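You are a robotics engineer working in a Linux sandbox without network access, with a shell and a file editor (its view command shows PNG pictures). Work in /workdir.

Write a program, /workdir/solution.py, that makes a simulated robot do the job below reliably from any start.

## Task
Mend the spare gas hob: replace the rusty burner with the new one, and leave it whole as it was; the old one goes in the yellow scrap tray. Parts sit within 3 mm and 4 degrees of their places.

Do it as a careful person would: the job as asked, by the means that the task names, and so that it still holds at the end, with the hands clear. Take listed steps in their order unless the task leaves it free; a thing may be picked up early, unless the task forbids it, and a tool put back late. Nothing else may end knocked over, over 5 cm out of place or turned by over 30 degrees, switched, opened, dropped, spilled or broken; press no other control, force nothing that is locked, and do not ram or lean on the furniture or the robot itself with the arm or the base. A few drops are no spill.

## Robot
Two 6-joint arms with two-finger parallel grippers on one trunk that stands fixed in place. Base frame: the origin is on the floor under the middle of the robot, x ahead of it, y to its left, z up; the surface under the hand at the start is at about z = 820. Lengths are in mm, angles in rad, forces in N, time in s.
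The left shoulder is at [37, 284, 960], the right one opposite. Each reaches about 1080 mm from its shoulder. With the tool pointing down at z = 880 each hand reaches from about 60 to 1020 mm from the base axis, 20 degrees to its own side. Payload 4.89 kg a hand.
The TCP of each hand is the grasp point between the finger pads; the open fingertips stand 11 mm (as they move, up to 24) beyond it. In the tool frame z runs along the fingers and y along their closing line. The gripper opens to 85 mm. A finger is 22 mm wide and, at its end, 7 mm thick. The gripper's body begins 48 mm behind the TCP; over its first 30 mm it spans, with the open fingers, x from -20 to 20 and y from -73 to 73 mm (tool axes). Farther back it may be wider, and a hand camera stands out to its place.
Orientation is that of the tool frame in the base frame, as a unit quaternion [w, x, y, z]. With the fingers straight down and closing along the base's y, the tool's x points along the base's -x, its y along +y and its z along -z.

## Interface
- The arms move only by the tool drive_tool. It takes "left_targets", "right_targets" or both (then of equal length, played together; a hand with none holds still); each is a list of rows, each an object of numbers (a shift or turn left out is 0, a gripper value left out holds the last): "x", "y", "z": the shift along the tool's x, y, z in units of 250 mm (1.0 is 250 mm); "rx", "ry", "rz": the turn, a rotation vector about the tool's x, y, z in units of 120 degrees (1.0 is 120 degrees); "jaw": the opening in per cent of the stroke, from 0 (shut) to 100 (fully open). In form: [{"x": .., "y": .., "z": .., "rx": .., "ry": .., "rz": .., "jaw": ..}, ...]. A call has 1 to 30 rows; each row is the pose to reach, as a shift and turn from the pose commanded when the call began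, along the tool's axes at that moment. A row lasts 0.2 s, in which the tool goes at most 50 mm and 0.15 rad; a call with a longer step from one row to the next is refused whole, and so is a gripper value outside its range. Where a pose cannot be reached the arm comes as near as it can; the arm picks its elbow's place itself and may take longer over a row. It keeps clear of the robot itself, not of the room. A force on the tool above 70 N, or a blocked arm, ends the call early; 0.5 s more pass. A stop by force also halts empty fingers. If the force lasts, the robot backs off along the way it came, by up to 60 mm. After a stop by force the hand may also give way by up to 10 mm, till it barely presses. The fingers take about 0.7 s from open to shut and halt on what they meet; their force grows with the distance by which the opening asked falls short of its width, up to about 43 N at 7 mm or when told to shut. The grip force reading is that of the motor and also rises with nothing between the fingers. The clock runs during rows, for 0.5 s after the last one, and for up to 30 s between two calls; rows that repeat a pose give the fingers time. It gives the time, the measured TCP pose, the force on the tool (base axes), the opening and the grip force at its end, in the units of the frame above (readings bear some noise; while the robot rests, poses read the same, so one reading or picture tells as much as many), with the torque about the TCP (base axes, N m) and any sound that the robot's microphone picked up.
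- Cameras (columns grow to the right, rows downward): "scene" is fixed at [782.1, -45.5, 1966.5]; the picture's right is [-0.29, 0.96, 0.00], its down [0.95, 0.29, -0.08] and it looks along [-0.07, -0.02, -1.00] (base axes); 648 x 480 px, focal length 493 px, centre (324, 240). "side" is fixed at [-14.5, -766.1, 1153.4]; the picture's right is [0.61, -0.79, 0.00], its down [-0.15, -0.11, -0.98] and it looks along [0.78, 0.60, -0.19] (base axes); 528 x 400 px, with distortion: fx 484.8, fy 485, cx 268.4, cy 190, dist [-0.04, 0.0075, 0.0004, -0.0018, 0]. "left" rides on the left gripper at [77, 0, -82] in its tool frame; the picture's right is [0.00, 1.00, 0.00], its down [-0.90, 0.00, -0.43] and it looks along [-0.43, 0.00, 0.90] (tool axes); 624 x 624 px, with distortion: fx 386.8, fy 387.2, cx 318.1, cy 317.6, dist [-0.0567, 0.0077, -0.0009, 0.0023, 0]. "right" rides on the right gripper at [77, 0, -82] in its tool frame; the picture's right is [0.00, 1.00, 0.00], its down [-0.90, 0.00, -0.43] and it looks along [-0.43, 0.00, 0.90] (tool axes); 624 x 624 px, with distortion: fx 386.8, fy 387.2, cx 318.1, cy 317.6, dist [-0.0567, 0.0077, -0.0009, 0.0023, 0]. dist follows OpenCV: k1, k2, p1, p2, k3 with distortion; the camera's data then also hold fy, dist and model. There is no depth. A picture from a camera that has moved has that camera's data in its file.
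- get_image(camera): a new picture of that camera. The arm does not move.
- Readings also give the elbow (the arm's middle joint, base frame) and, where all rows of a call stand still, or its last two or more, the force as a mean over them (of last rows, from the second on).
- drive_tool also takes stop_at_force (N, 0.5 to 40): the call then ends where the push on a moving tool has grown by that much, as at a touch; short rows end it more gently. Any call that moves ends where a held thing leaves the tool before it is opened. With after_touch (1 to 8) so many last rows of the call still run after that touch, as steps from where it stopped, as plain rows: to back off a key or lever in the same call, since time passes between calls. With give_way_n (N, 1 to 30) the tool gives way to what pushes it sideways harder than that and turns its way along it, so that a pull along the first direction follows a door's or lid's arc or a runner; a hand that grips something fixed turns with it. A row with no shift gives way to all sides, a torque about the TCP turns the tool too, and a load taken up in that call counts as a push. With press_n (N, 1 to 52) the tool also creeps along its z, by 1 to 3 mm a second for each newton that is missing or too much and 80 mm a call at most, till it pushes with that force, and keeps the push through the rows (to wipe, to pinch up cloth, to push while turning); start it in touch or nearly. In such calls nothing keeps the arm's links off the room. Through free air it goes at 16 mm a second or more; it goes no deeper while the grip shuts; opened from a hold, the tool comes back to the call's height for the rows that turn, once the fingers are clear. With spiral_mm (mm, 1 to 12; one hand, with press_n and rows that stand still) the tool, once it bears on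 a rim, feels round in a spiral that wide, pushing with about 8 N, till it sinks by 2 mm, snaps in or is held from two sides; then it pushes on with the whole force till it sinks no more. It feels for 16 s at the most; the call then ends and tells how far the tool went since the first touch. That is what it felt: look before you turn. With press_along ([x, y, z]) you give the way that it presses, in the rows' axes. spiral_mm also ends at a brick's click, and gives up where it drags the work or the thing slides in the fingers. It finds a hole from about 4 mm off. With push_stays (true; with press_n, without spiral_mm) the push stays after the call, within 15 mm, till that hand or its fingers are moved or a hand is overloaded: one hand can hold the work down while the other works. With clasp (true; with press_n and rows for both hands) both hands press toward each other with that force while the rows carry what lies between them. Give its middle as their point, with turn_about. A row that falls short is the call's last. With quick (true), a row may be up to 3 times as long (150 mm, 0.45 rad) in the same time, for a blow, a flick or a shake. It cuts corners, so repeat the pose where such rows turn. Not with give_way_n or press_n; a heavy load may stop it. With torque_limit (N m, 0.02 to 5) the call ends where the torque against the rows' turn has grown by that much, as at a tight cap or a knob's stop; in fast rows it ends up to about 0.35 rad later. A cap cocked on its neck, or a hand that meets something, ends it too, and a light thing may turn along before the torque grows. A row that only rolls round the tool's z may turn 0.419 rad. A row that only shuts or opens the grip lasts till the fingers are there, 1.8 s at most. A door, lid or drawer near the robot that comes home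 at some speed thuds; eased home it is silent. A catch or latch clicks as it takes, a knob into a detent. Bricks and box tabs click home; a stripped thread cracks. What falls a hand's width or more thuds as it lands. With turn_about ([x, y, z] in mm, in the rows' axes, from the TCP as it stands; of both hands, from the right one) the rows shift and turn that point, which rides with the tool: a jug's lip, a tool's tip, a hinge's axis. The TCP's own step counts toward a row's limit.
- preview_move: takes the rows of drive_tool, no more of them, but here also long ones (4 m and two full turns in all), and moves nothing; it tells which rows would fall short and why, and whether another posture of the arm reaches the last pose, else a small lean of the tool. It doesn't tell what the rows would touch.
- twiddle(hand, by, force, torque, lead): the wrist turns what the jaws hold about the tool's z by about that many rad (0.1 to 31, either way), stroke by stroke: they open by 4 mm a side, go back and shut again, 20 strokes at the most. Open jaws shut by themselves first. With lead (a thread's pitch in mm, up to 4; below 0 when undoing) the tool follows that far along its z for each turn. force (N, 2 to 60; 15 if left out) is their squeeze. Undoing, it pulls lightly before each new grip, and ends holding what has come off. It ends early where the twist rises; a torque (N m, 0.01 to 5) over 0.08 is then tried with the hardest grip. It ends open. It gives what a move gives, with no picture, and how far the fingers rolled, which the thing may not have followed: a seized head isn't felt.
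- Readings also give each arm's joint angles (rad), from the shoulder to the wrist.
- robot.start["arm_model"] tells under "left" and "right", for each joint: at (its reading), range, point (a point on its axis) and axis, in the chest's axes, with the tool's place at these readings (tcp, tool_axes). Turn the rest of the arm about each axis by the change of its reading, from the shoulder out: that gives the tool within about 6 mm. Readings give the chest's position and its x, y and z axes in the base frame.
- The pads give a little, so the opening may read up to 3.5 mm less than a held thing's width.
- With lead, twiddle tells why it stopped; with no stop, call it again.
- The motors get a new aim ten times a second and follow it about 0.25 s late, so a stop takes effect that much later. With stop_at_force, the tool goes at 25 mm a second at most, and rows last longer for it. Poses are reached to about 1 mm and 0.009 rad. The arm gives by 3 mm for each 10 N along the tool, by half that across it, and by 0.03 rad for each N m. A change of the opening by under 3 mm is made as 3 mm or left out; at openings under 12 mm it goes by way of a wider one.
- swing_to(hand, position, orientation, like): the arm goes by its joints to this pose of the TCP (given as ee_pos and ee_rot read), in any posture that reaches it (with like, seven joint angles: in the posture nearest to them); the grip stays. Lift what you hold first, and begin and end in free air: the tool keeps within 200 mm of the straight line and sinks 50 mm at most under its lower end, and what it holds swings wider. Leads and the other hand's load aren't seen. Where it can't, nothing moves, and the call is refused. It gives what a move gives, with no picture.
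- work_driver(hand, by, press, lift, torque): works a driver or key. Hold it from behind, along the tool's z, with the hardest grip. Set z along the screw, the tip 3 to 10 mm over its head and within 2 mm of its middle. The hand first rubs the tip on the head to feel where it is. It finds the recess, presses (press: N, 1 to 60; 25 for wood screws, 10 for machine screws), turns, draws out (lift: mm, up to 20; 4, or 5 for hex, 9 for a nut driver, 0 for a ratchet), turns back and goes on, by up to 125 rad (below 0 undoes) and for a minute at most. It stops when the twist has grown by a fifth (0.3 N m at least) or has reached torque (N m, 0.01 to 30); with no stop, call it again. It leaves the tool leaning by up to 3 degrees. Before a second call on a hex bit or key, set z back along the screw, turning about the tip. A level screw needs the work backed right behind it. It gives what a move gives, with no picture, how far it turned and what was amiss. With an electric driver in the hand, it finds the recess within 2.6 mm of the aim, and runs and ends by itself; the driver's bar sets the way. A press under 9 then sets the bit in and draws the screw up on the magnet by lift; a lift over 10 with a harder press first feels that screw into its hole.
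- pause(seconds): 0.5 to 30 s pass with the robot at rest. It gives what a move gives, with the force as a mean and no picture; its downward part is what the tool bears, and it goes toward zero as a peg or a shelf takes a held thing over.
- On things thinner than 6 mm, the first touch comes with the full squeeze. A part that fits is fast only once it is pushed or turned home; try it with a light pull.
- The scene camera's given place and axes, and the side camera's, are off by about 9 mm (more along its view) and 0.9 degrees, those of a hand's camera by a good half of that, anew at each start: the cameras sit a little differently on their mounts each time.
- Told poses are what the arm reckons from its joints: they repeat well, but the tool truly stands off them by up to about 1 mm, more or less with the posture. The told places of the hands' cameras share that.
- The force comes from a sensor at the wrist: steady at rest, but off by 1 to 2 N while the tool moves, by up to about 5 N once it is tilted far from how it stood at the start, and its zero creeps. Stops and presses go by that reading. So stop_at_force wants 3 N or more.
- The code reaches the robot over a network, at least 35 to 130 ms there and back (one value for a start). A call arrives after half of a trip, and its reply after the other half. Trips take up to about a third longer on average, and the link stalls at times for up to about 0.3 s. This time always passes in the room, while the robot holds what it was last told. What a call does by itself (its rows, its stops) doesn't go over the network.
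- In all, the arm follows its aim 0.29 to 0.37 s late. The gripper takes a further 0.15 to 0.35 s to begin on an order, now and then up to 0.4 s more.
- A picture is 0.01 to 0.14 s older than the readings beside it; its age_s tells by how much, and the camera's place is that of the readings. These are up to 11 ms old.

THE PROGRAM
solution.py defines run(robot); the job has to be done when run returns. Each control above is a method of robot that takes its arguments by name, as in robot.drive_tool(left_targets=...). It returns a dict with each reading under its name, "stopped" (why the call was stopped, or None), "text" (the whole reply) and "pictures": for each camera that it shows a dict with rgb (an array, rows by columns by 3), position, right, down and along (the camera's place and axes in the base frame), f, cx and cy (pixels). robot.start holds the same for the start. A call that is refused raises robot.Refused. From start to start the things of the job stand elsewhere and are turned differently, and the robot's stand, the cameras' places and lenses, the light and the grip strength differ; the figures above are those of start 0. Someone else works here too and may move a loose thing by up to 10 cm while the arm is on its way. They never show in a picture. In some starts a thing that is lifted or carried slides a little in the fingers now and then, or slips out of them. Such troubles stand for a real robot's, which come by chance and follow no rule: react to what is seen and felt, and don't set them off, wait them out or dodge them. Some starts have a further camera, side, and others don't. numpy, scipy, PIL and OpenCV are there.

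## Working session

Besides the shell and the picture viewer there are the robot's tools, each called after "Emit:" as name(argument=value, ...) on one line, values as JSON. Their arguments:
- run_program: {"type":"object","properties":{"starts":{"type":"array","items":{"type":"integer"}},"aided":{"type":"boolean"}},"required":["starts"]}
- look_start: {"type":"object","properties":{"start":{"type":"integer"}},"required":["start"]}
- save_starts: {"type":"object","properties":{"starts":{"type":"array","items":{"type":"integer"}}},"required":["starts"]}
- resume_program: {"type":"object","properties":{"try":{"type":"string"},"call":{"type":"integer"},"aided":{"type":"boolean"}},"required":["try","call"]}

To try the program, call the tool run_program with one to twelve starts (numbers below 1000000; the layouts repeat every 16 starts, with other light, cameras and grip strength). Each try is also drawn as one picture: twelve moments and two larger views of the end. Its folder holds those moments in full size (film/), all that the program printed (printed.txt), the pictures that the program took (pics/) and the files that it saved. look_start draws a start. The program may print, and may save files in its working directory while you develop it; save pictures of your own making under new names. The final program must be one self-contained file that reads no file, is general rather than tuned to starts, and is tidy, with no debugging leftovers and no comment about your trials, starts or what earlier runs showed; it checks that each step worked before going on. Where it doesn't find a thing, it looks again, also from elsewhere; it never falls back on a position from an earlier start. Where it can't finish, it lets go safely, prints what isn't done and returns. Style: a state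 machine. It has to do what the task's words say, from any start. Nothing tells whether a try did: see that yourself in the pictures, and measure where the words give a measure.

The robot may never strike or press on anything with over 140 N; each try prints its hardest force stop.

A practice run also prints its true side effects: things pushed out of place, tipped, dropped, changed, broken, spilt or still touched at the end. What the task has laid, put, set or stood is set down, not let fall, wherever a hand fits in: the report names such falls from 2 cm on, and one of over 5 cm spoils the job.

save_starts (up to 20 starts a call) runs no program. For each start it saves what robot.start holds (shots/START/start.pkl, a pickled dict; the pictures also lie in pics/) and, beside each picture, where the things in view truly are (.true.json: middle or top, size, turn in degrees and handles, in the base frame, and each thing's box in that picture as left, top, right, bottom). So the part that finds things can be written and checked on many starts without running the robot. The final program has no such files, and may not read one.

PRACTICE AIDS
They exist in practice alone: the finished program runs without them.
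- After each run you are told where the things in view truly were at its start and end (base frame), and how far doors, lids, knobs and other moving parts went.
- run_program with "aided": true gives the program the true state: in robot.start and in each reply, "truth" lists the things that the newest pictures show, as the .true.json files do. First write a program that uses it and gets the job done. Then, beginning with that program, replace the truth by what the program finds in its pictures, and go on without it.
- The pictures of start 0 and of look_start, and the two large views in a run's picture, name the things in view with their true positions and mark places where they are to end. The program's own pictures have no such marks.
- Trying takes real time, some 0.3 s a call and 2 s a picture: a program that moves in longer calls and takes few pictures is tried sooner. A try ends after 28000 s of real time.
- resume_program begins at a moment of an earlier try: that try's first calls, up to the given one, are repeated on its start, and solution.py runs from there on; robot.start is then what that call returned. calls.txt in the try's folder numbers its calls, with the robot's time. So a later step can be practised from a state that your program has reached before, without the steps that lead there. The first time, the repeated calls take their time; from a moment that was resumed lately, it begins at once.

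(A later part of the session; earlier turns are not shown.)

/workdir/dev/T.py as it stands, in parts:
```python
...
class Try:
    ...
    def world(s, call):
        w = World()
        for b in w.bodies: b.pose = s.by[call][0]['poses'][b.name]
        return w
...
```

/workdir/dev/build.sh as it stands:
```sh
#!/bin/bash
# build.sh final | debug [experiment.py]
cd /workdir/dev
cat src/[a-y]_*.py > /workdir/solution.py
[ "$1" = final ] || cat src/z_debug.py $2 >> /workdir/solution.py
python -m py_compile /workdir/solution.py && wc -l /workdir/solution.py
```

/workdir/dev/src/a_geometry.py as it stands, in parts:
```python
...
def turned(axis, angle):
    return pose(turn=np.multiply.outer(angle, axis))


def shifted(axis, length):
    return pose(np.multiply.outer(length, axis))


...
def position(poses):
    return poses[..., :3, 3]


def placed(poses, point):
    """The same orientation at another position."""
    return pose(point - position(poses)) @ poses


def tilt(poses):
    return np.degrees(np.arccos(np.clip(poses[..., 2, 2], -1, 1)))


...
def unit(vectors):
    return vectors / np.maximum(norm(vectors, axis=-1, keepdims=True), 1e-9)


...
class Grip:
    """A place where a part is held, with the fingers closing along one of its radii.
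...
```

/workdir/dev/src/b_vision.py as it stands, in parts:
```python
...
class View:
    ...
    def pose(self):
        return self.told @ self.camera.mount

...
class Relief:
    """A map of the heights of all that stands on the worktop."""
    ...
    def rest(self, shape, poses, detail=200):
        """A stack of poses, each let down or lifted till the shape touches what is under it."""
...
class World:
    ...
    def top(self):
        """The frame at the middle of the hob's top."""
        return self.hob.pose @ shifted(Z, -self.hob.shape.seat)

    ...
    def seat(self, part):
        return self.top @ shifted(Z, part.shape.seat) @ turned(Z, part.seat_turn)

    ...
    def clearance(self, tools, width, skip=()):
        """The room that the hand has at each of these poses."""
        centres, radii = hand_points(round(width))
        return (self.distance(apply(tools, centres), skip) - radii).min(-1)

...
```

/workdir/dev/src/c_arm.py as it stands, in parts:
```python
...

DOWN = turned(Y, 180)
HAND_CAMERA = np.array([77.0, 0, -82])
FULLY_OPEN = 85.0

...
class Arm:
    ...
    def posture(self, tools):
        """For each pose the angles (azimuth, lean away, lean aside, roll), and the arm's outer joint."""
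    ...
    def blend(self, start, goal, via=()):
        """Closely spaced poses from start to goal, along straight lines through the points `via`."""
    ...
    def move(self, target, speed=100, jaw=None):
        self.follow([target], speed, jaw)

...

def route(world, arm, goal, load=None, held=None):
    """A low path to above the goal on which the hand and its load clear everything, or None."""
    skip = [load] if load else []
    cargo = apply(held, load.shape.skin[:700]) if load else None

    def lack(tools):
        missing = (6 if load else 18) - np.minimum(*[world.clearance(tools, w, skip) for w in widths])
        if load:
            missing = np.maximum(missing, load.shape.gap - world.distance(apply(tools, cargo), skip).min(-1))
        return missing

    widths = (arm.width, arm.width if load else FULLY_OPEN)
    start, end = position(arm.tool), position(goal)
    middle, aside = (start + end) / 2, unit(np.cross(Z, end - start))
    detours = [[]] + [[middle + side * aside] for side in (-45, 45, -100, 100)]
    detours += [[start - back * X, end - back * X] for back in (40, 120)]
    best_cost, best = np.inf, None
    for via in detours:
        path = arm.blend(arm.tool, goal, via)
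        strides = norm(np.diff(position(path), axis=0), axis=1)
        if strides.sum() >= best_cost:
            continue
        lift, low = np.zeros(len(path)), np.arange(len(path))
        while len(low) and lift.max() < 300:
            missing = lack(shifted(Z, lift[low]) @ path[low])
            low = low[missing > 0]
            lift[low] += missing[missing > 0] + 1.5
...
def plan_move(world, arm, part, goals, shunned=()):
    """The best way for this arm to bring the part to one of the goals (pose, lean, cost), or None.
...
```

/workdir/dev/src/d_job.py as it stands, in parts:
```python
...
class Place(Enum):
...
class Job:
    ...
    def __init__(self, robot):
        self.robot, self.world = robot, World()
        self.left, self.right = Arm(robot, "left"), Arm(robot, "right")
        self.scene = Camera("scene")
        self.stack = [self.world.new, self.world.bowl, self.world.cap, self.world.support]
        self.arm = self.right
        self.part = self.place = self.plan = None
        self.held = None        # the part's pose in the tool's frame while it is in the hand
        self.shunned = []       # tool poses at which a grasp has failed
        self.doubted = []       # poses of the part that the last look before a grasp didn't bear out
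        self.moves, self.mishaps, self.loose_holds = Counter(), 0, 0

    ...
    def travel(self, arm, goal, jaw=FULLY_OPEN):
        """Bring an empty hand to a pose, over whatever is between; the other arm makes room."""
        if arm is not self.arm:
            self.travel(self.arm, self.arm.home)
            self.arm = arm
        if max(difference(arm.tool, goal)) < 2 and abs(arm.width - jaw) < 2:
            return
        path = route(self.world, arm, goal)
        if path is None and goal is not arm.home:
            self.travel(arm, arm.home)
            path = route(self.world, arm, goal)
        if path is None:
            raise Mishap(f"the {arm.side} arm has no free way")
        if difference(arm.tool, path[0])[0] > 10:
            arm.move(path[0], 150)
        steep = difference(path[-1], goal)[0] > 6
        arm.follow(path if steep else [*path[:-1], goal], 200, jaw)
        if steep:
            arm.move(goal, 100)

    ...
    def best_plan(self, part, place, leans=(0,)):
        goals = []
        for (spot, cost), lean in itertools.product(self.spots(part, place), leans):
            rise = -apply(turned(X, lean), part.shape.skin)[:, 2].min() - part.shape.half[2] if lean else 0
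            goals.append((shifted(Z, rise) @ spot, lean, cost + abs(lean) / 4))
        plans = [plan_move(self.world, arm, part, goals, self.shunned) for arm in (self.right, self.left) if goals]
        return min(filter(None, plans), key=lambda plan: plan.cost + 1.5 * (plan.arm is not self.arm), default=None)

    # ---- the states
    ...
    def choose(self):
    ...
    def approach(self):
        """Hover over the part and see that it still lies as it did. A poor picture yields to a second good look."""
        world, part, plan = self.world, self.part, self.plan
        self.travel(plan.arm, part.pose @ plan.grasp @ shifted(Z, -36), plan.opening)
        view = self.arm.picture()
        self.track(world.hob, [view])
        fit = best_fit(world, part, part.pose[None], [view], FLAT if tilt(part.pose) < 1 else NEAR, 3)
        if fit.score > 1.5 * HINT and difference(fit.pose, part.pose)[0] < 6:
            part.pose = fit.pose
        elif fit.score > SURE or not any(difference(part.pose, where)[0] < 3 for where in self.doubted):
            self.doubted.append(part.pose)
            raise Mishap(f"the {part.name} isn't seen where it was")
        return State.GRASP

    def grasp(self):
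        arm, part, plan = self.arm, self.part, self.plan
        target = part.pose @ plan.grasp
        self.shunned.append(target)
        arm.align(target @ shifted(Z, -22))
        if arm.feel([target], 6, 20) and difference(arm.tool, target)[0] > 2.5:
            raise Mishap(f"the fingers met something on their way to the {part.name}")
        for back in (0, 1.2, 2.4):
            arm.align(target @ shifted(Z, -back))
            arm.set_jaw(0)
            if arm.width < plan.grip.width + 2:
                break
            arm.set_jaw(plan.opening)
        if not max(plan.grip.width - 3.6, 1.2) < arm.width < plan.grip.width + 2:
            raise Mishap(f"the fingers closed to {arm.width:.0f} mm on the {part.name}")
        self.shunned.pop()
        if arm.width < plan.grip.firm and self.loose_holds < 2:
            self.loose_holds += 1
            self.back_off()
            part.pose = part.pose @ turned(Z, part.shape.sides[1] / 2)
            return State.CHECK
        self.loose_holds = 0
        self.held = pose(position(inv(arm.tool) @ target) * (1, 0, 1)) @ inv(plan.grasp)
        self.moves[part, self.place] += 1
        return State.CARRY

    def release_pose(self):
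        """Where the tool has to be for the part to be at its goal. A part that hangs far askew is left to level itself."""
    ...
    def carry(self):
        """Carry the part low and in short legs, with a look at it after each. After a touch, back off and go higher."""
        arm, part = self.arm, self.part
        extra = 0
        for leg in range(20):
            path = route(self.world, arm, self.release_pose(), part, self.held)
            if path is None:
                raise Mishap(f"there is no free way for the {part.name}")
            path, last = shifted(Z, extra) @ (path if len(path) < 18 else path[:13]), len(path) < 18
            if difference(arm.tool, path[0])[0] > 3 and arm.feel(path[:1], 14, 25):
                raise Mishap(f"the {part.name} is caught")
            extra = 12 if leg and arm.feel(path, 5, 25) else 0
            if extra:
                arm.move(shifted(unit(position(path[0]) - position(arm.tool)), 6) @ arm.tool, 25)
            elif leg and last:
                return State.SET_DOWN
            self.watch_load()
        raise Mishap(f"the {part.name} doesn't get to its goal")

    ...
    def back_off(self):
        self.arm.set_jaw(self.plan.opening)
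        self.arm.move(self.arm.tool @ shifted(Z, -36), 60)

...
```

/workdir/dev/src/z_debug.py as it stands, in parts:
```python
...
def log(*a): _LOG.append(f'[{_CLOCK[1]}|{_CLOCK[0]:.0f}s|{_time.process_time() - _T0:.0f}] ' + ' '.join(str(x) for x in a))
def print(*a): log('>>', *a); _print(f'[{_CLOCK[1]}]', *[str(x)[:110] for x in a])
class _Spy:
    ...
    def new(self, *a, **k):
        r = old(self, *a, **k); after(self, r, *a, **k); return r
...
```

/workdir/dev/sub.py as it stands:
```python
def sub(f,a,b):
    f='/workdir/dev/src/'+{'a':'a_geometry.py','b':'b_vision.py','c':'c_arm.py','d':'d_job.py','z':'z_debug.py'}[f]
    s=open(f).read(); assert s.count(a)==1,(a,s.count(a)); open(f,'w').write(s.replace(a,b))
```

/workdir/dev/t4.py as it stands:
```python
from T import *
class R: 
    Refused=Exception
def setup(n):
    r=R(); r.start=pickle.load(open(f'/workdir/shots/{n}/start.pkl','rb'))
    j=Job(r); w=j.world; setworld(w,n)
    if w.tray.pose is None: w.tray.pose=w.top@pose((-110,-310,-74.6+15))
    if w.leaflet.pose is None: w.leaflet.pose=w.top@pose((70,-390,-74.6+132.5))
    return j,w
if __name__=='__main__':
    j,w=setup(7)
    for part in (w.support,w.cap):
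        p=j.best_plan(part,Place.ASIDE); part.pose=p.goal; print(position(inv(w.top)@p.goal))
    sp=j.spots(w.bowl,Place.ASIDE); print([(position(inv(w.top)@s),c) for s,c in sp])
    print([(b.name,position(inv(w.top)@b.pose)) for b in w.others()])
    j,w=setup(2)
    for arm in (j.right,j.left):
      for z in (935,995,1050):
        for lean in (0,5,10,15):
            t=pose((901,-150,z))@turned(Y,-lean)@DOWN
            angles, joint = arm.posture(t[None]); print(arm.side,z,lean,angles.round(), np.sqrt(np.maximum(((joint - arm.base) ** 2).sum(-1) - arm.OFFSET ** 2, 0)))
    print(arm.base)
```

```bash
cd /workdir/dev; cat > lg.sh <<'EOF'
#!/bin/bash
# lg.sh try from to [regex]
awk -F'[][|]' -v a=$2 -v b=$3 '$2>=a && $2<=b' /workdir/runs/$1*/log.txt | grep -v "track gas" | grep -E "${4:-.}" | sed 's/  */ /g; s/|[0-9]*s|/|/; s/ tyaw [-0-9.]*//' | cut -c1-${W:-150}
EOF
chmod +x lg.sh; ./lg.sh 021 0 160 ">>|TASK|located new|load|grasped|feel True"
```

```text
[21|5] located new burne [813.9 248.5 848.7] tilt 179.9 hd -136.2 | err [0.9 1.5 0.7] ttilt 180
[21|10] TASK new burner -> ASIDE left cost 40.2 depth 7 open 39.6 goal [ 14. 296.4 -37.7] tilt 105 hd 0 [-3. 15. 0. 1.] [ 14. -39. -49. 42.]
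[32|10] grasped w 24.0 [ 0.2 0. -0.3]
[35|11] load new burne [813.5 249.6 864.2] tilt 179.9 hd 84.8 | err [0.5 1.6 0.2] ttilt 180 slid [ 0.2 1.2 -0.1] [-0.2 0. 0. ] w 24.0 0.66
[39|11] load new burne [807.3 247.3 876. ] tilt 130.8 hd 6.3 | err [0.3 1.3 0. ] ttilt 131 slid [-0.4 0.8 -0.6] [-0.2 -0.1 0. ] w 24.0 0.74
[42|12] load new burne [815.4 248.5 873.1] tilt 105.5 hd 0.4 | err [0.4 1.5 0.1] ttilt 105 slid [-0.2 0.2 -0.8] [-0.2 -0.8 0. ] w 24.0 0.65
[44|12] feel True [-0.1 -1. 11.5]
[53|13] located new burne [810.5 247.5 856. ] tilt 107.4 hd 3.0 | err [ 0.5 1.5 -0. ] ttilt 107
[53|17] TASK new burner -> ASIDE left cost 15.5 depth 17 open 75 goal [ 10. 297. -44.6] tilt 30 hd 105 [-16. -3. 42. -85.] [-4. 35. 2. 3.]
[60|17] grasped w 57.1 [-0.3 0. 0.6]
[63|18] load new burne [811.1 247.9 868.2] tilt 107.4 hd 3.0 | err [0.1 1.9 0.2] ttilt 107 slid [-0.7 0.2 1.5] [-0.1 -0.4 0.3] w 57.1 0.60
[67|18] load new burne [807. 253.4 875.2] tilt 78.6 hd 64.6 | err [1. 1.4 0.2] ttilt 78 slid [-1.1 0.5 1.2] [-0.1 -0.5 0.3] w 57.1 0.63
[70|18] load new burne [808.5 250.1 868. ] tilt 42.6 hd 95.8 | err [ 0.5 1.1 -0. ] ttilt 42 slid [-1.5 0.9 0.9] [-0.1 -0.5 0.3] w 57.1 0.54
[73|19] load new burne [812.3 248.1 863. ] tilt 29.8 hd 105.2 | err [0.3 1.1 0. ] ttilt 30 slid [-2.1 1.1 1. ] [-0.1 -0.5 0.3] w 57.1 0.52
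[77|19] feel True [ 0.4 -0.2 12.7]
[86|20] located new burne [813.3 247.6 849.4] tilt 31.7 hd 105.4 | err [ 0.3 1.6 -0.6] ttilt 32
[86|21] TASK new burner -> SEAT left cost 2.8 depth 17 open 75 goal [ 0. 0. -14.4] tilt 0 hd 75 [ -3. -17. -0. 3.] [-23. 15. -2. -7.]
[87|23] >> approach: the left arm has no free way
[94|24] located new burne [813.3 247.8 849.6] tilt 31.8 hd 105.4 | err [ 0.3 1.8 -0.4] ttilt 32
[94|25] TASK new burner -> SEAT left cost 2.8 depth 17 open 75 goal [ 0. 0. -14.4] tilt 0 hd 75 [ -3. -12. -0. 3.] [-23. 20. -2. -7.]
[103|25] grasped w 57.6 [ 0.1 -0. -0.1]
[106|27] load new burne [813.7 249. 861.9] tilt 31.7 hd 105.7 | err [0.7 2. 0.9] ttilt 32 slid [ 0.4 1.3 -0.2] [ 0.4 -0. -0.1] w 57.6 0.67
[109|28] load new burne [841.7 135.9 927.7] tilt 19.6 hd 94.3 | err [0.7 1.9 0.7] ttilt 20 slid [ 0.4 1.1 -0.1] [ 0.5 0. -0.2] w 57.6 0.65
[112|29] load new burne [817.9 25.3 940.1] tilt 7.9 hd 82.6 | err [0.9 1.3 0.1] ttilt 8 slid [ 0.4 1.5 -0.4] [ 0.5 -0. -0.2] w 57.6 0.67
[115|29] load new burne [801.1 -48.4 940. ] tilt 0.1 hd 75.1 | err [ 0.1 1.6 -0. ] ttilt 0 slid [ 0.8 1.2 -0.3] [ 0.6 -0. -0.2] w 57.6 0.57
[118|29] feel True [ 0.4 -0.3 27.4]
[121|30] load new burne [802.9 -49.1 939.4] tilt 0.3 hd 75.6 | err [0.9 1.9 0.4] ttilt 0 slid [ 0.6 1.2 -0.1] [ 0.6 0.3 -0.2] w 57.1 0.57
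[124|30] feel True [ 0. -0. 12.3]
[133|31] located new burne [802.2 -48.5 880.2] tilt 0.1 hd 75.2 | err [0.2 1.5 0.2] ttilt 0
[133|32] TASK drip bowl -> SEAT left cost 5.2 depth 4.4 open 25 goal [0. 0. 0.5] tilt 0 hd 0 [-14. 0. 0. 14.] [-18. 0. 0. 18.]
[142|32] grasped w 4.1 [-0.7 0. 0.1]
[145|33] load drip bowl [700.4 46.8 911.8] tilt 3.7 hd 0.5 | err [ 0.4 1.8 -0.2] ttilt 4 slid [-1.8 -0.2 0.6] [-3.7 -0. 0. ] w 4.4 0.61
[149|33] load drip bowl [801. -48.4 931. ] tilt 1.4 hd 0.1 | err [1. 1.6 0. ] ttilt 1 slid [-1.4 -0.3 0.3] [-4.9 0.1 -0. ] w 4.4 0.58
[151|33] feel True [ 0.3 0.3 12.6]
[160|36] TASK flame cap -> SEAT right cost 5.3 depth 3 open 71 goal [-0. 0. 16.8] tilt 0 hd 0 [13. 0. -0. 2.] [17. 0. -0. -2.]
```

```bash
cd /workdir/dev; cat > p8.py <<'EOF'
from sub import sub
sub('c', '''def route(world, arm, goal, load=None, held=None):
    """A low path to above the goal on which the hand and its load clear everything, or None."""
''', '''def route(world, arm, origin, goal, width, load=None, held=None):
    """A low path from above the origin to above the goal on which the hand and its load clear everything, or None."""
''')
sub('c', '''    widths = (arm.width, arm.width if load else FULLY_OPEN)
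    start, end = position(arm.tool), position(goal)
''', '''    widths = {width, width if load else FULLY_OPEN}
    start, end = position(origin), position(goal)
''')
sub('c', 'np.minimum(*[world.clearance(tools, w, skip) for w in widths])', 'np.min([world.clearance(tools, w, skip) for w in widths], 0)')
sub('c', 'path = arm.blend(arm.tool, goal, via)', 'path = arm.blend(origin, goal, via)')
sub('d', '''        path = route(self.world, arm, goal)
        if path is None and goal is not arm.home:
            self.travel(arm, arm.home)
            path = route(self.world, arm, goal)
''', '''        path = route(self.world, arm, arm.tool, goal, arm.width)
        if path is None and goal is not arm.home:
            self.travel(arm, arm.home)
            path = route(self.world, arm, arm.tool, goal, arm.width)
''')
sub('d', 'route(self.world, arm, self.release_pose(), part, self.held)', 'route(self.world, arm, arm.tool, self.release_pose(), arm.width, part, self.held)')
sub('d', '''        plans = [plan_move(self.world, arm, part, goals, self.shunned) for arm in (self.right, self.left) if goals]
        return min(filter(None, plans), key=lambda plan: plan.cost + 1.5 * (plan.arm is not self.arm), default=None)
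''', '''        for _ in range(4 if goals else 0):
            plans = filter(None, [plan_move(self.world, arm, part, goals, self.shunned) for arm in (self.right, self.left)])
            plan = min(plans, key=lambda plan: plan.cost + 1.5 * (plan.arm is not self.arm), default=None)
            if plan is None:
                break
            arm, grasp = plan.arm, part.pose @ plan.grasp
            self.shunned.append(grasp)
            way_in = route(self.world, arm, arm.home, grasp @ BACK, plan.opening)
            way_on = route(self.world, arm, grasp, plan.goal @ plan.grasp, plan.grip.width, part, inv(plan.grasp))
            if way_in is not None and way_on is not None:
                return plan
        return None
''')
sub('d', '''        self.shunned.append(target)
''', '')
sub('d', '''        self.shunned.pop()
''', '')
sub('d', 'part.pose @ plan.grasp @ shifted(Z, -36)', 'part.pose @ plan.grasp @ BACK')
sub('d', 'self.arm.move(self.arm.tool @ shifted(Z, -36), 60)', 'self.arm.move(self.arm.tool @ BACK, 60)')
sub('d', '# tool poses at which a grasp has failed', '# grasps that have been tried since the last move that went well')
sub('c', '''DOWN = turned(Y, 180)
''', '''DOWN = turned(Y, 180)
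BACK = shifted(Z, -36)      # from a grasp to where the fingers are clear of the part
''')
EOF
python p8.py; cat > t5.py <<'EOF'
"""offline: plans from awkward resting poses"""
from t4 import *
def chain(j,w,part,label):
    out=[label]
    for k in range(4):
        j.shunned=[]; j.part=None; t=time.time()
        j.locate=lambda *a,**k:None
        try: j.choose()
        except Mishap as m: out.append(f'NOPLAN({time.time()-t:.0f}s)'); break
        p=j.plan
        if j.part is not part: out.append('other '+j.part.name); break
        a=p.arm.posture(np.array([part.pose@p.grasp,p.goal@p.grasp]))[0]
        out.append(f'{j.place.name}/{p.arm.side[0]} c{p.cost:.0f} d{p.depth} L{tilt(p.goal):.0f} ({time.time()-t:.0f}s)')
        if j.place is not Place.ASIDE: break
        L=tilt(p.goal); stable=(0 if L<80 else 180) if part is w.cap else 0 if L<10 else 32 if L<75 else 107
        ax=unit(np.cross(Z,p.goal[:3,2])); P=placed(turned(ax,stable) if L>1 else pose(),position(p.goal))
        part.pose=Relief(w,[part]).rest(part.shape,P[None],3000)[0]
    print(*out,flush=True)
def drop(w,part,xy,lean,way):
    P=w.top@pose((*xy,0))@turned(Z,way)@turned(Y,lean); part.pose=Relief(w,[part]).rest(part.shape,P[None],3000)[0]
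if __name__=='__main__':
  for n in (0,2):
    for xy,lean,way in (((-90,-95),180,0),((-175,100),180,0),((-110,-310),180,0),((-110,-310),0,0),((-172,0),0,0),((-110,-190),0,0)):
        j,w=setup(n); w.old.pose=w.tray.pose@pose((0,40,17.6)) if xy[1]!=-310 else None; w.old.pose=w.tray.pose@pose((0,0,17.6)) if xy[1]!=-310 else w.top@pose((-100,-700,-46)); j.is_scrapped=lambda:True
        w.new.pose=w.seat(w.new); w.support.pose=w.top@pose((-138,-510,-54.1))
        drop(w,w.cap,xy,lean,way); chain(j,w,w.cap,f'{n} cap {xy} {lean}')
EOF
timeout 570 python t5.py
```

```text
0 cap (-90, -95) 180 ASIDE/r c38 d3 L105 (9s) ASIDE/r c38 d3 L105 (9s) ASIDE/r c38 d3 L105 (8s) ASIDE/r c39 d3 L105 (8s)
0 cap (-175, 100) 180 ASIDE/r c38 d3 L105 (8s) ASIDE/r c38 d3 L105 (8s) ASIDE/r c38 d3 L105 (8s) ASIDE/r c39 d3 L105 (8s)
0 cap (-110, -310) 180 ASIDE/r c38 d3 L105 (7s) ASIDE/r c38 d3 L105 (8s) ASIDE/r c38 d3 L105 (8s) ASIDE/r c38 d3 L105 (8s)
0 cap (-110, -310) 0 SEAT/r c6 d3 L0 (5s)
0 cap (-172, 0) 0 ASIDE/r c6 d6 L0 (31s) SEAT/r c5 d3 L0 (3s)
0 cap (-110, -190) 0 SEAT/r c7 d3 L0 (5s)
2 cap (-90, -95) 180 ASIDE/r c38 d3 L105 (7s) ASIDE/r c38 d3 L105 (7s) ASIDE/r c38 d3 L105 (7s) ASIDE/r c38 d3 L105 (7s)
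2 cap (-175, 100) 180 ASIDE/r c38 d3 L105 (6s) ASIDE/r c38 d3 L105 (7s) ASIDE/r c38 d3 L105 (7s) ASIDE/r c38 d3 L105 (7s)
2 cap (-110, -310) 180 ASIDE/r c38 d3 L105 (5s) ASIDE/r c38 d3 L105 (7s) ASIDE/r c38 d3 L105 (7s) ASIDE/r c38 d3 L105 (7s)
2 cap (-110, -310) 0 SEAT/r c8 d2.2 L0 (2s)
2 cap (-172, 0) 0 ASIDE/r c5 d6 L0 (19s) SEAT/r c8 d2.2 L0 (4s)
2 cap (-110, -190) 0 SEAT/r c11 d2.2 L0 (3s)
```

```bash
cd /workdir/dev; python - <<'EOF'
from sub import sub
sub('a','range(-180, 180, 5)),)','range(-180, 180, 5)), Grip(0, 11, 54, (7, 5), range(120, 241, 10), 3))')
EOF
sed -i 's/for xy,lean,way in .*/for xy,lean,way in (((-90,-95),180,0),((-175,100),180,0),((-110,-310),180,0),((-60,-30),150,30)):/' t5.py; timeout 570 python t5.py
```

```text
0 cap (-90, -95) 180 ASIDE/r c30 d7 L55 (2s) SEAT/r c5 d3 L0 (3s)
0 cap (-175, 100) 180 ASIDE/r c36 d7 L105 (8s) ASIDE/r c28 d7 L55 (2s) SEAT/r c5 d3 L0 (3s)
0 cap (-110, -310) 180 ASIDE/r c36 d7 L105 (6s) ASIDE/r c30 d7 L55 (2s) SEAT/r c5 d3 L0 (3s)
0 cap (-60, -30) 150 ASIDE/r c25 d6 L70 (1s) SEAT/r c5 d3 L0 (3s)
2 cap (-90, -95) 180 ASIDE/r c30 d7 L55 (3s) SEAT/r c8 d2.2 L0 (5s)
2 cap (-175, 100) 180 ASIDE/r c38 d3 L105 (9s) ASIDE/r c30 d7 L55 (3s) SEAT/r c8 d2.2 L0 (4s)
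2 cap (-110, -310) 180 ASIDE/r c36 d7 L105 (4s) ASIDE/r c32 d7 L55 (4s) SEAT/r c8 d2.2 L0 (5s)
2 cap (-60, -30) 150 ASIDE/r c26 d6 L70 (1s) SEAT/r c8 d2.2 L0 (5s)
```

```bash
cd /workdir/dev; sed -i "s/^DROP_P = .*/DROP_P = {'rusty burner': 0, 'new burner': 0, 'pan support': 1, 'flame cap': 1, 'drip bowl': 1}/" e2.py; ./build.sh debug e2.py
```

```text
1690 /workdir/solution.py
```

Emit:
run_program(starts=[40,41,42,44,47,50], aided=true)

```text
start 40: the program ran to its end; ended at 1056 s after 606 calls; force stops 0; side effects: none; picture: runs/022_start40/film.png
truly, at the start (base frame, mm): new burner middle [785.0, 175.0, 848.0], turned 12.0 degrees; drip bowl middle [801.0, -50.0, 895.0], turned -90.0 degrees; flame cap middle [801.0, -50.0, 911.0], turned -90.0 degrees; pan support middle [801.0, -50.0, 915.0], turned -90.0 degrees; rusty burner middle [801.0, -50.0, 880.0], turned -90.0 degrees; yellow scrap tray top [691.0, -360.0, 824.0], turned -90.0 degrees; scrap tray middle [691.0, -360.0, 835.0], turned -90.0 degrees; gas hob leaflet middle [869.0, -438.0, 953.0], turned -91.0 degrees; wooden block middle [676.0, 260.0, 832.0], turned -90.0 degrees; spare hob knob middle [652.0, -120.0, 860.0], turned to 0.0 degrees (shut 0.0, open 90.0); spare gas hob middle [801.0, -50.0, 857.0], turned -90.0 degrees
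truly, at the end (base frame, mm): new burner middle [802.0, -50.0, 880.0], turned -30.0 degrees; drip bowl middle [801.0, -50.0, 895.0], turned -94.0 degrees; flame cap middle [801.0, -50.0, 911.0], turned -91.0 degrees; pan support middle [801.0, -50.0, 915.0], turned -89.0 degrees; rusty burner middle [691.0, -360.0, 852.0], turned -75.0 degrees; yellow scrap tray top [691.0, -360.0, 824.0], turned -90.0 degrees; scrap tray middle [691.0, -360.0, 835.0], turned -90.0 degrees; wooden block middle [676.0, 260.0, 832.0], turned -90.0 degrees; spare hob knob middle [652.0, -120.0, 860.0], turned to 0.0 degrees (shut 0.0, open 90.0)
truly, parts that move: spare hob knob turns from 0 (shut) to 90 (open) degrees: 0 at the start, 0 to 0 on the way, 0 at the end; top left dish cupboard drawer slides from 0 (shut) to 308 (open) mm: 0 at the start, 0 to 0 on the way, 0 at the end; top right dish cupboard drawer slides from 0 (shut) to 308 (open) mm: 0 at the start, 0 to 0 on the way, 0 at the end; right dish cupboard door turns from 0 (shut) to 108 (open) degrees: 0 at the start, 0 to 0 on the way, 0 at the end
[59] carry: TEST DROP pan support at [-56. -80.  62.]
[130] carry: TEST DROP flame cap at [-49. -47.  31.]
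[185] carry: TEST DROP drip bowl at [-68.  60.  38.]
[329] carry: TEST DROP drip bowl at [-41.  40.  39.]
[356] carry: stopped in row 8 (right hand): the held thing left the tool; the commanded pose is now the measured one
[430] carry: TEST DROP flame cap at [-34. -33.  32.]
[453] carry: stopped in row 5 (right hand): the held thing left the tool; the commanded pose is now the measured one
[516] carry: TEST DROP pan support at [-150. -393.   24.]
[606] The hob is whole again with the new burner, and the rusty one is in the scrap tray.
moves 16 cpu 111

start 41: the program ran to its end; ended at 982 s after 547 calls; force stops 0; side effects: none; picture: runs/022_start41/film.png
truly, at the start (base frame, mm): new burner middle [794.0, 177.0, 854.0], turned -84.0 degrees; drip bowl middle [851.0, -100.0, 895.0], turned -90.0 degrees; flame cap middle [851.0, -100.0, 911.0], turned -90.0 degrees; pan support middle [851.0, -100.0, 915.0], turned -90.0 degrees; rusty burner middle [851.0, -100.0, 880.0], turned -90.0 degrees; yellow scrap tray top [741.0, -410.0, 824.0], turned -90.0 degrees; spare hob knob middle [702.0, -170.0, 860.0], turned to 0.0 degrees (shut 0.0, open 90.0); scrap tray middle [741.0, -410.0, 835.0], turned -90.0 degrees
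truly, at the end (base frame, mm): new burner middle [851.0, -100.0, 880.0], turned -108.0 degrees; drip bowl middle [852.0, -99.0, 895.0], turned -93.0 degrees; flame cap middle [851.0, -100.0, 911.0], turned -55.0 degrees; pan support middle [852.0, -99.0, 915.0], turned -90.0 degrees; rusty burner middle [741.0, -410.0, 852.0], turned -89.0 degrees; yellow scrap tray top [741.0, -410.0, 824.0], turned -90.0 degrees; scrap tray middle [741.0, -410.0, 835.0], turned -90.0 degrees; spare hob knob middle [702.0, -170.0, 860.0], turned to 0.0 degrees (shut 0.0, open 90.0)
truly, parts that move: spare hob knob turns from 0 (shut) to 90 (open) degrees: 0 at the start, 0 to 0 on the way, 0 at the end; top left dish cupboard drawer slides from 0 (shut) to 308 (open) mm: 0 at the start, 0 to 0 on the way, 0 at the end; top right dish cupboard drawer slides from 0 (shut) to 308 (open) mm: 0 at the start, 0 to 0 on the way, 0 at the end; left dish cupboard door turns from 0 (shut) to 108 (open) degrees: 0 at the start, 0 to 0 on the way, 0 at the end
[65] carry: TEST DROP pan support at [-101. -238.   49.]
[140] carry: TEST DROP flame cap at [-42. -39.  32.]
[199] carry: TEST DROP drip bowl at [-85.  79.  36.]
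[332] carry: TEST DROP drip bowl at [-72.  65.  36.]
[390] carry: stopped in row 13 (right hand): the held thing left the tool; the commanded pose is now the measured on
[453] carry: TEST DROP pan support at [-130.  359.  -28.]
[547] The hob is whole again with the new burner, and the rusty one is in the scrap tray.
moves 14 cpu 106

start 42: the program ran to its end; ended at 1014 s after 581 calls; force stops 0; side effects: none; picture: runs/022_start42/film.png
truly, at the start (base frame, mm): new burner middle [807.0, 180.0, 848.0], turned -174.0 degrees; drip bowl middle [801.0, -50.0, 895.0], turned -90.0 degrees; flame cap middle [801.0, -50.0, 911.0], turned -90.0 degrees; pan support middle [801.0, -50.0, 915.0], turned -90.0 degrees; rusty burner middle [801.0, -50.0, 880.0], turned -90.0 degrees; yellow scrap tray top [691.0, -360.0, 824.0], turned -90.0 degrees; wooden block middle [676.0, 260.0, 832.0], turned -90.0 degrees; scrap tray middle [691.0, -360.0, 835.0], turned -90.0 degrees; spare hob knob middle [652.0, -120.0, 860.0], turned to 0.0 degrees (shut 0.0, open 90.0); gas hob leaflet middle [885.0, -453.0, 953.0], turned -86.0 degrees
truly, at the end (base frame, mm): new burner middle [802.0, -50.0, 880.0], turned 163.0 degrees; drip bowl middle [802.0, -50.0, 895.0], turned -92.0 degrees; flame cap middle [801.0, -49.0, 911.0], turned -94.0 degrees; pan support middle [801.0, -49.0, 915.0], turned -90.0 degrees; rusty burner middle [691.0, -360.0, 852.0], turned -75.0 degrees; yellow scrap tray top [691.0, -360.0, 824.0], turned -90.0 degrees; scrap tray middle [691.0, -360.0, 835.0], turned -90.0 degrees; wooden block middle [676.0, 260.0, 832.0], turned -90.0 degrees; spare hob knob middle [652.0, -120.0, 860.0], turned to -0.0 degrees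 (shut 0.0, open 90.0)
truly, parts that move: spare hob knob turns from 0 (shut) to 90 (open) degrees: 0 at the start, 0 to 0 on the way, -0 at the end; top left dish cupboard drawer slides from 0 (shut) to 308 (open) mm: 0 at the start, 0 to 0 on the way, 0 at the end; top right dish cupboard drawer slides from 0 (shut) to 308 (open) mm: 0 at the start, 0 to 0 on the way, 0 at the end; right dish cupboard door turns from 0 (shut) to 108 (open) degrees: 0 at the start, 0 to 0 on the way, 0 at the end
[64] carry: TEST DROP pan support at [ -92. -201.   46.]
[131] carry: TEST DROP flame cap at [-35. -34.  31.]
[195] carry: TEST DROP drip bowl at [-7.  5. 39.]
[331] carry: TEST DROP drip bowl at [-55.  51.  40.]
[392] carry: TEST DROP flame cap at [-41. -39.  32.]
[481] carry: TEST DROP pan support at [-58. -88.  61.]
[581] The hob is whole again with the new burner, and the rusty one is in the scrap tray.
moves 15 cpu 117

start 44: the program ran to its end; ended at 1041 s after 568 calls; force stops 0; side effects: none; picture: runs/022_start44/film.png
truly, at the start (base frame, mm): new burner middle [921.0, 82.0, 848.0], turned -104.0 degrees; drip bowl middle [801.0, -150.0, 895.0], turned -90.0 degrees; flame cap middle [801.0, -150.0, 911.0], turned -90.0 degrees; pan support middle [801.0, -150.0, 915.0], turned -90.0 degrees; rusty burner middle [801.0, -150.0, 880.0], turned -90.0 degrees; yellow scrap tray top [691.0, -460.0, 824.0], turned -90.0 degrees; wooden block middle [676.0, 160.0, 832.0], turned -90.0 degrees; spare hob knob middle [652.0, -220.0, 860.0], turned to 0.0 degrees (shut 0.0, open 90.0); scrap tray middle [691.0, -460.0, 835.0], turned -90.0 degrees
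truly, at the end (base frame, mm): new burner middle [801.0, -150.0, 880.0], turned -129.0 degrees; drip bowl middle [801.0, -151.0, 895.0], turned -90.0 degrees; flame cap middle [801.0, -150.0, 911.0], turned -66.0 degrees; pan support middle [800.0, -150.0, 915.0], turned -90.0 degrees; rusty burner middle [691.0, -460.0, 852.0], turned -121.0 degrees; yellow scrap tray top [691.0, -460.0, 824.0], turned -90.0 degrees; spare hob knob middle [652.0, -220.0, 860.0], turned to 0.0 degrees (shut 0.0, open 90.0); scrap tray middle [691.0, -460.0, 835.0], turned -90.0 degrees; wooden block middle [676.0, 160.0, 832.0], turned -90.0 degrees
truly, parts that move: spare hob knob turns from 0 (shut) to 90 (open) degrees: 0 at the start, 0 to 0 on the way, 0 at the end; top left dish cupboard drawer slides from 0 (shut) to 308 (open) mm: 0 at the start, 0 to 0 on the way, 0 at the end; top right dish cupboard drawer slides from 0 (shut) to 308 (open) mm: 0 at the start, 0 to 0 on the way, 0 at the end
[70] carry: TEST DROP pan support at [-128. -466.   -8.]
[144] carry: TEST DROP flame cap at [-63. -59.  30.]
[212] carry: TEST DROP drip bowl at [ 48. 289.   7.]
[359] carry: TEST DROP drip bowl at [12. 64. 38.]
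[430] carry: TEST DROP flame cap at [-14. -12.  36.]
[490] carry: TEST DROP pan support at [-118.  263.   18.]
[568] The hob is whole again with the new burner, and the rusty one is in the scrap tray.
moves 14 cpu 108

start 47: the program ran to its end; ended at 944 s after 526 calls; force stops 0; side effects: none; picture: runs/022_start47/film.png
truly, at the start (base frame, mm): new burner middle [914.0, 187.0, 848.0], turned -137.0 degrees; drip bowl middle [851.0, -100.0, 895.0], turned -90.0 degrees; flame cap middle [851.0, -100.0, 911.0], turned -90.0 degrees; pan support middle [851.0, -100.0, 915.0], turned -90.0 degrees; rusty burner middle [851.0, -100.0, 880.0], turned -90.0 degrees; yellow scrap tray top [741.0, -410.0, 824.0], turned -90.0 degrees; spare hob knob middle [702.0, -170.0, 860.0], turned to 0.0 degrees (shut 0.0, open 90.0); scrap tray middle [741.0, -410.0, 835.0], turned -90.0 degrees; wooden block middle [726.0, 210.0, 832.0], turned -90.0 degrees; gas hob leaflet middle [926.0, -492.0, 953.0], turned -92.0 degrees
truly, at the end (base frame, mm): new burner middle [852.0, -100.0, 880.0], turned -168.0 degrees; drip bowl middle [851.0, -100.0, 895.0], turned -94.0 degrees; flame cap middle [851.0, -100.0, 911.0], turned -98.0 degrees; pan support middle [851.0, -101.0, 915.0], turned -90.0 degrees; rusty burner middle [741.0, -410.0, 852.0], turned -89.0 degrees; yellow scrap tray top [741.0, -410.0, 824.0], turned -90.0 degrees; scrap tray middle [741.0, -410.0, 835.0], turned -90.0 degrees; spare hob knob middle [702.0, -170.0, 860.0], turned to 0.0 degrees (shut 0.0, open 90.0)
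truly, parts that move: spare hob knob turns from 0 (shut) to 90 (open) degrees: 0 at the start, 0 to 0 on the way, 0 at the end; top left dish cupboard drawer slides from 0 (shut) to 308 (open) mm: 0 at the start, 0 to 0 on the way, 0 at the end; top right dish cupboard drawer slides from 0 (shut) to 308 (open) mm: 0 at the start, 0 to 0 on the way, 0 at the end; right dish cupboard door turns from 0 (shut) to 108 (open) degrees: 0 at the start, 0 to 0 on the way, 0 at the end
[70] carry: TEST DROP pan support at [-135. -499.   -7.]
[101] carry: TEST DROP flame cap at [-27. -24.  37.]
[163] carry: TEST DROP drip bowl at [-66.  65.  37.]
[302] carry: TEST DROP drip bowl at [-60.  58.  37.]
[365] carry: TEST DROP flame cap at [-34. -33.  31.]
[424] carry: TEST DROP pan support at [-133. -442.   23.]
[526] The hob is whole again with the new burner, and the rusty one is in the scrap tray.
moves 13 cpu 106

start 50: the program ran to its end; ended at 999 s after 551 calls; force stops 0; side effects: none; picture: runs/022_start50/film.png
truly, at the start (base frame, mm): new burner middle [741.0, 52.0, 848.0], turned 89.0 degrees; drip bowl middle [901.0, -150.0, 895.0], turned -90.0 degrees; flame cap middle [901.0, -150.0, 911.0], turned -90.0 degrees; pan support middle [901.0, -150.0, 915.0], turned -90.0 degrees; rusty burner middle [901.0, -150.0, 880.0], turned -90.0 degrees; yellow scrap tray top [791.0, -460.0, 824.0], turned -90.0 degrees; scrap tray middle [791.0, -460.0, 835.0], turned -90.0 degrees; spare hob knob middle [752.0, -220.0, 860.0], turned to 0.0 degrees (shut 0.0, open 90.0); wooden block middle [776.0, 160.0, 832.0], turned -90.0 degrees; gas hob leaflet middle [984.0, -587.0, 953.0], turned -90.0 degrees
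truly, at the end (base frame, mm): new burner middle [901.0, -150.0, 880.0], turned 42.0 degrees; drip bowl middle [901.0, -150.0, 895.0], turned -137.0 degrees; flame cap middle [901.0, -150.0, 911.0], turned -132.0 degrees; pan support middle [902.0, -151.0, 915.0], turned -90.0 degrees; rusty burner middle [786.0, -461.0, 852.0], turned -120.0 degrees; yellow scrap tray top [786.0, -462.0, 824.0], turned -90.0 degrees; spare hob knob middle [752.0, -220.0, 860.0], turned to 0.0 degrees (shut 0.0, open 90.0)
truly, parts that move: spare hob knob turns from 0 (shut) to 90 (open) degrees: 0 at the start, 0 to 0 on the way, 0 at the end; top left dish cupboard drawer slides from 0 (shut) to 308 (open) mm: 0 at the start, 0 to 0 on the way, 0 at the end; top right dish cupboard drawer slides from 0 (shut) to 308 (open) mm: 0 at the start, 0 to 0 on the way, 0 at the end; right dish cupboard door turns from 0 (shut) to 108 (open) degrees: 0 at the start, 0 to 0 on the way, 0 at the end
[65] carry: TEST DROP pan support at [ -93. -309.   23.]
[124] carry: TEST DROP flame cap at [-64.  55.  34.]
[182] carry: TEST DROP drip bowl at [-68. -59.  37.]
[356] carry: TEST DROP drip bowl at [-91. -87.  31.]
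[422] carry: TEST DROP flame cap at [-15.  12.  37.]
[481] carry: TEST DROP pan support at [-132. -461.   22.]
[551] The hob is whole again with the new burner, and the rusty one is in the scrap tray.
moves 14 cpu 89
```

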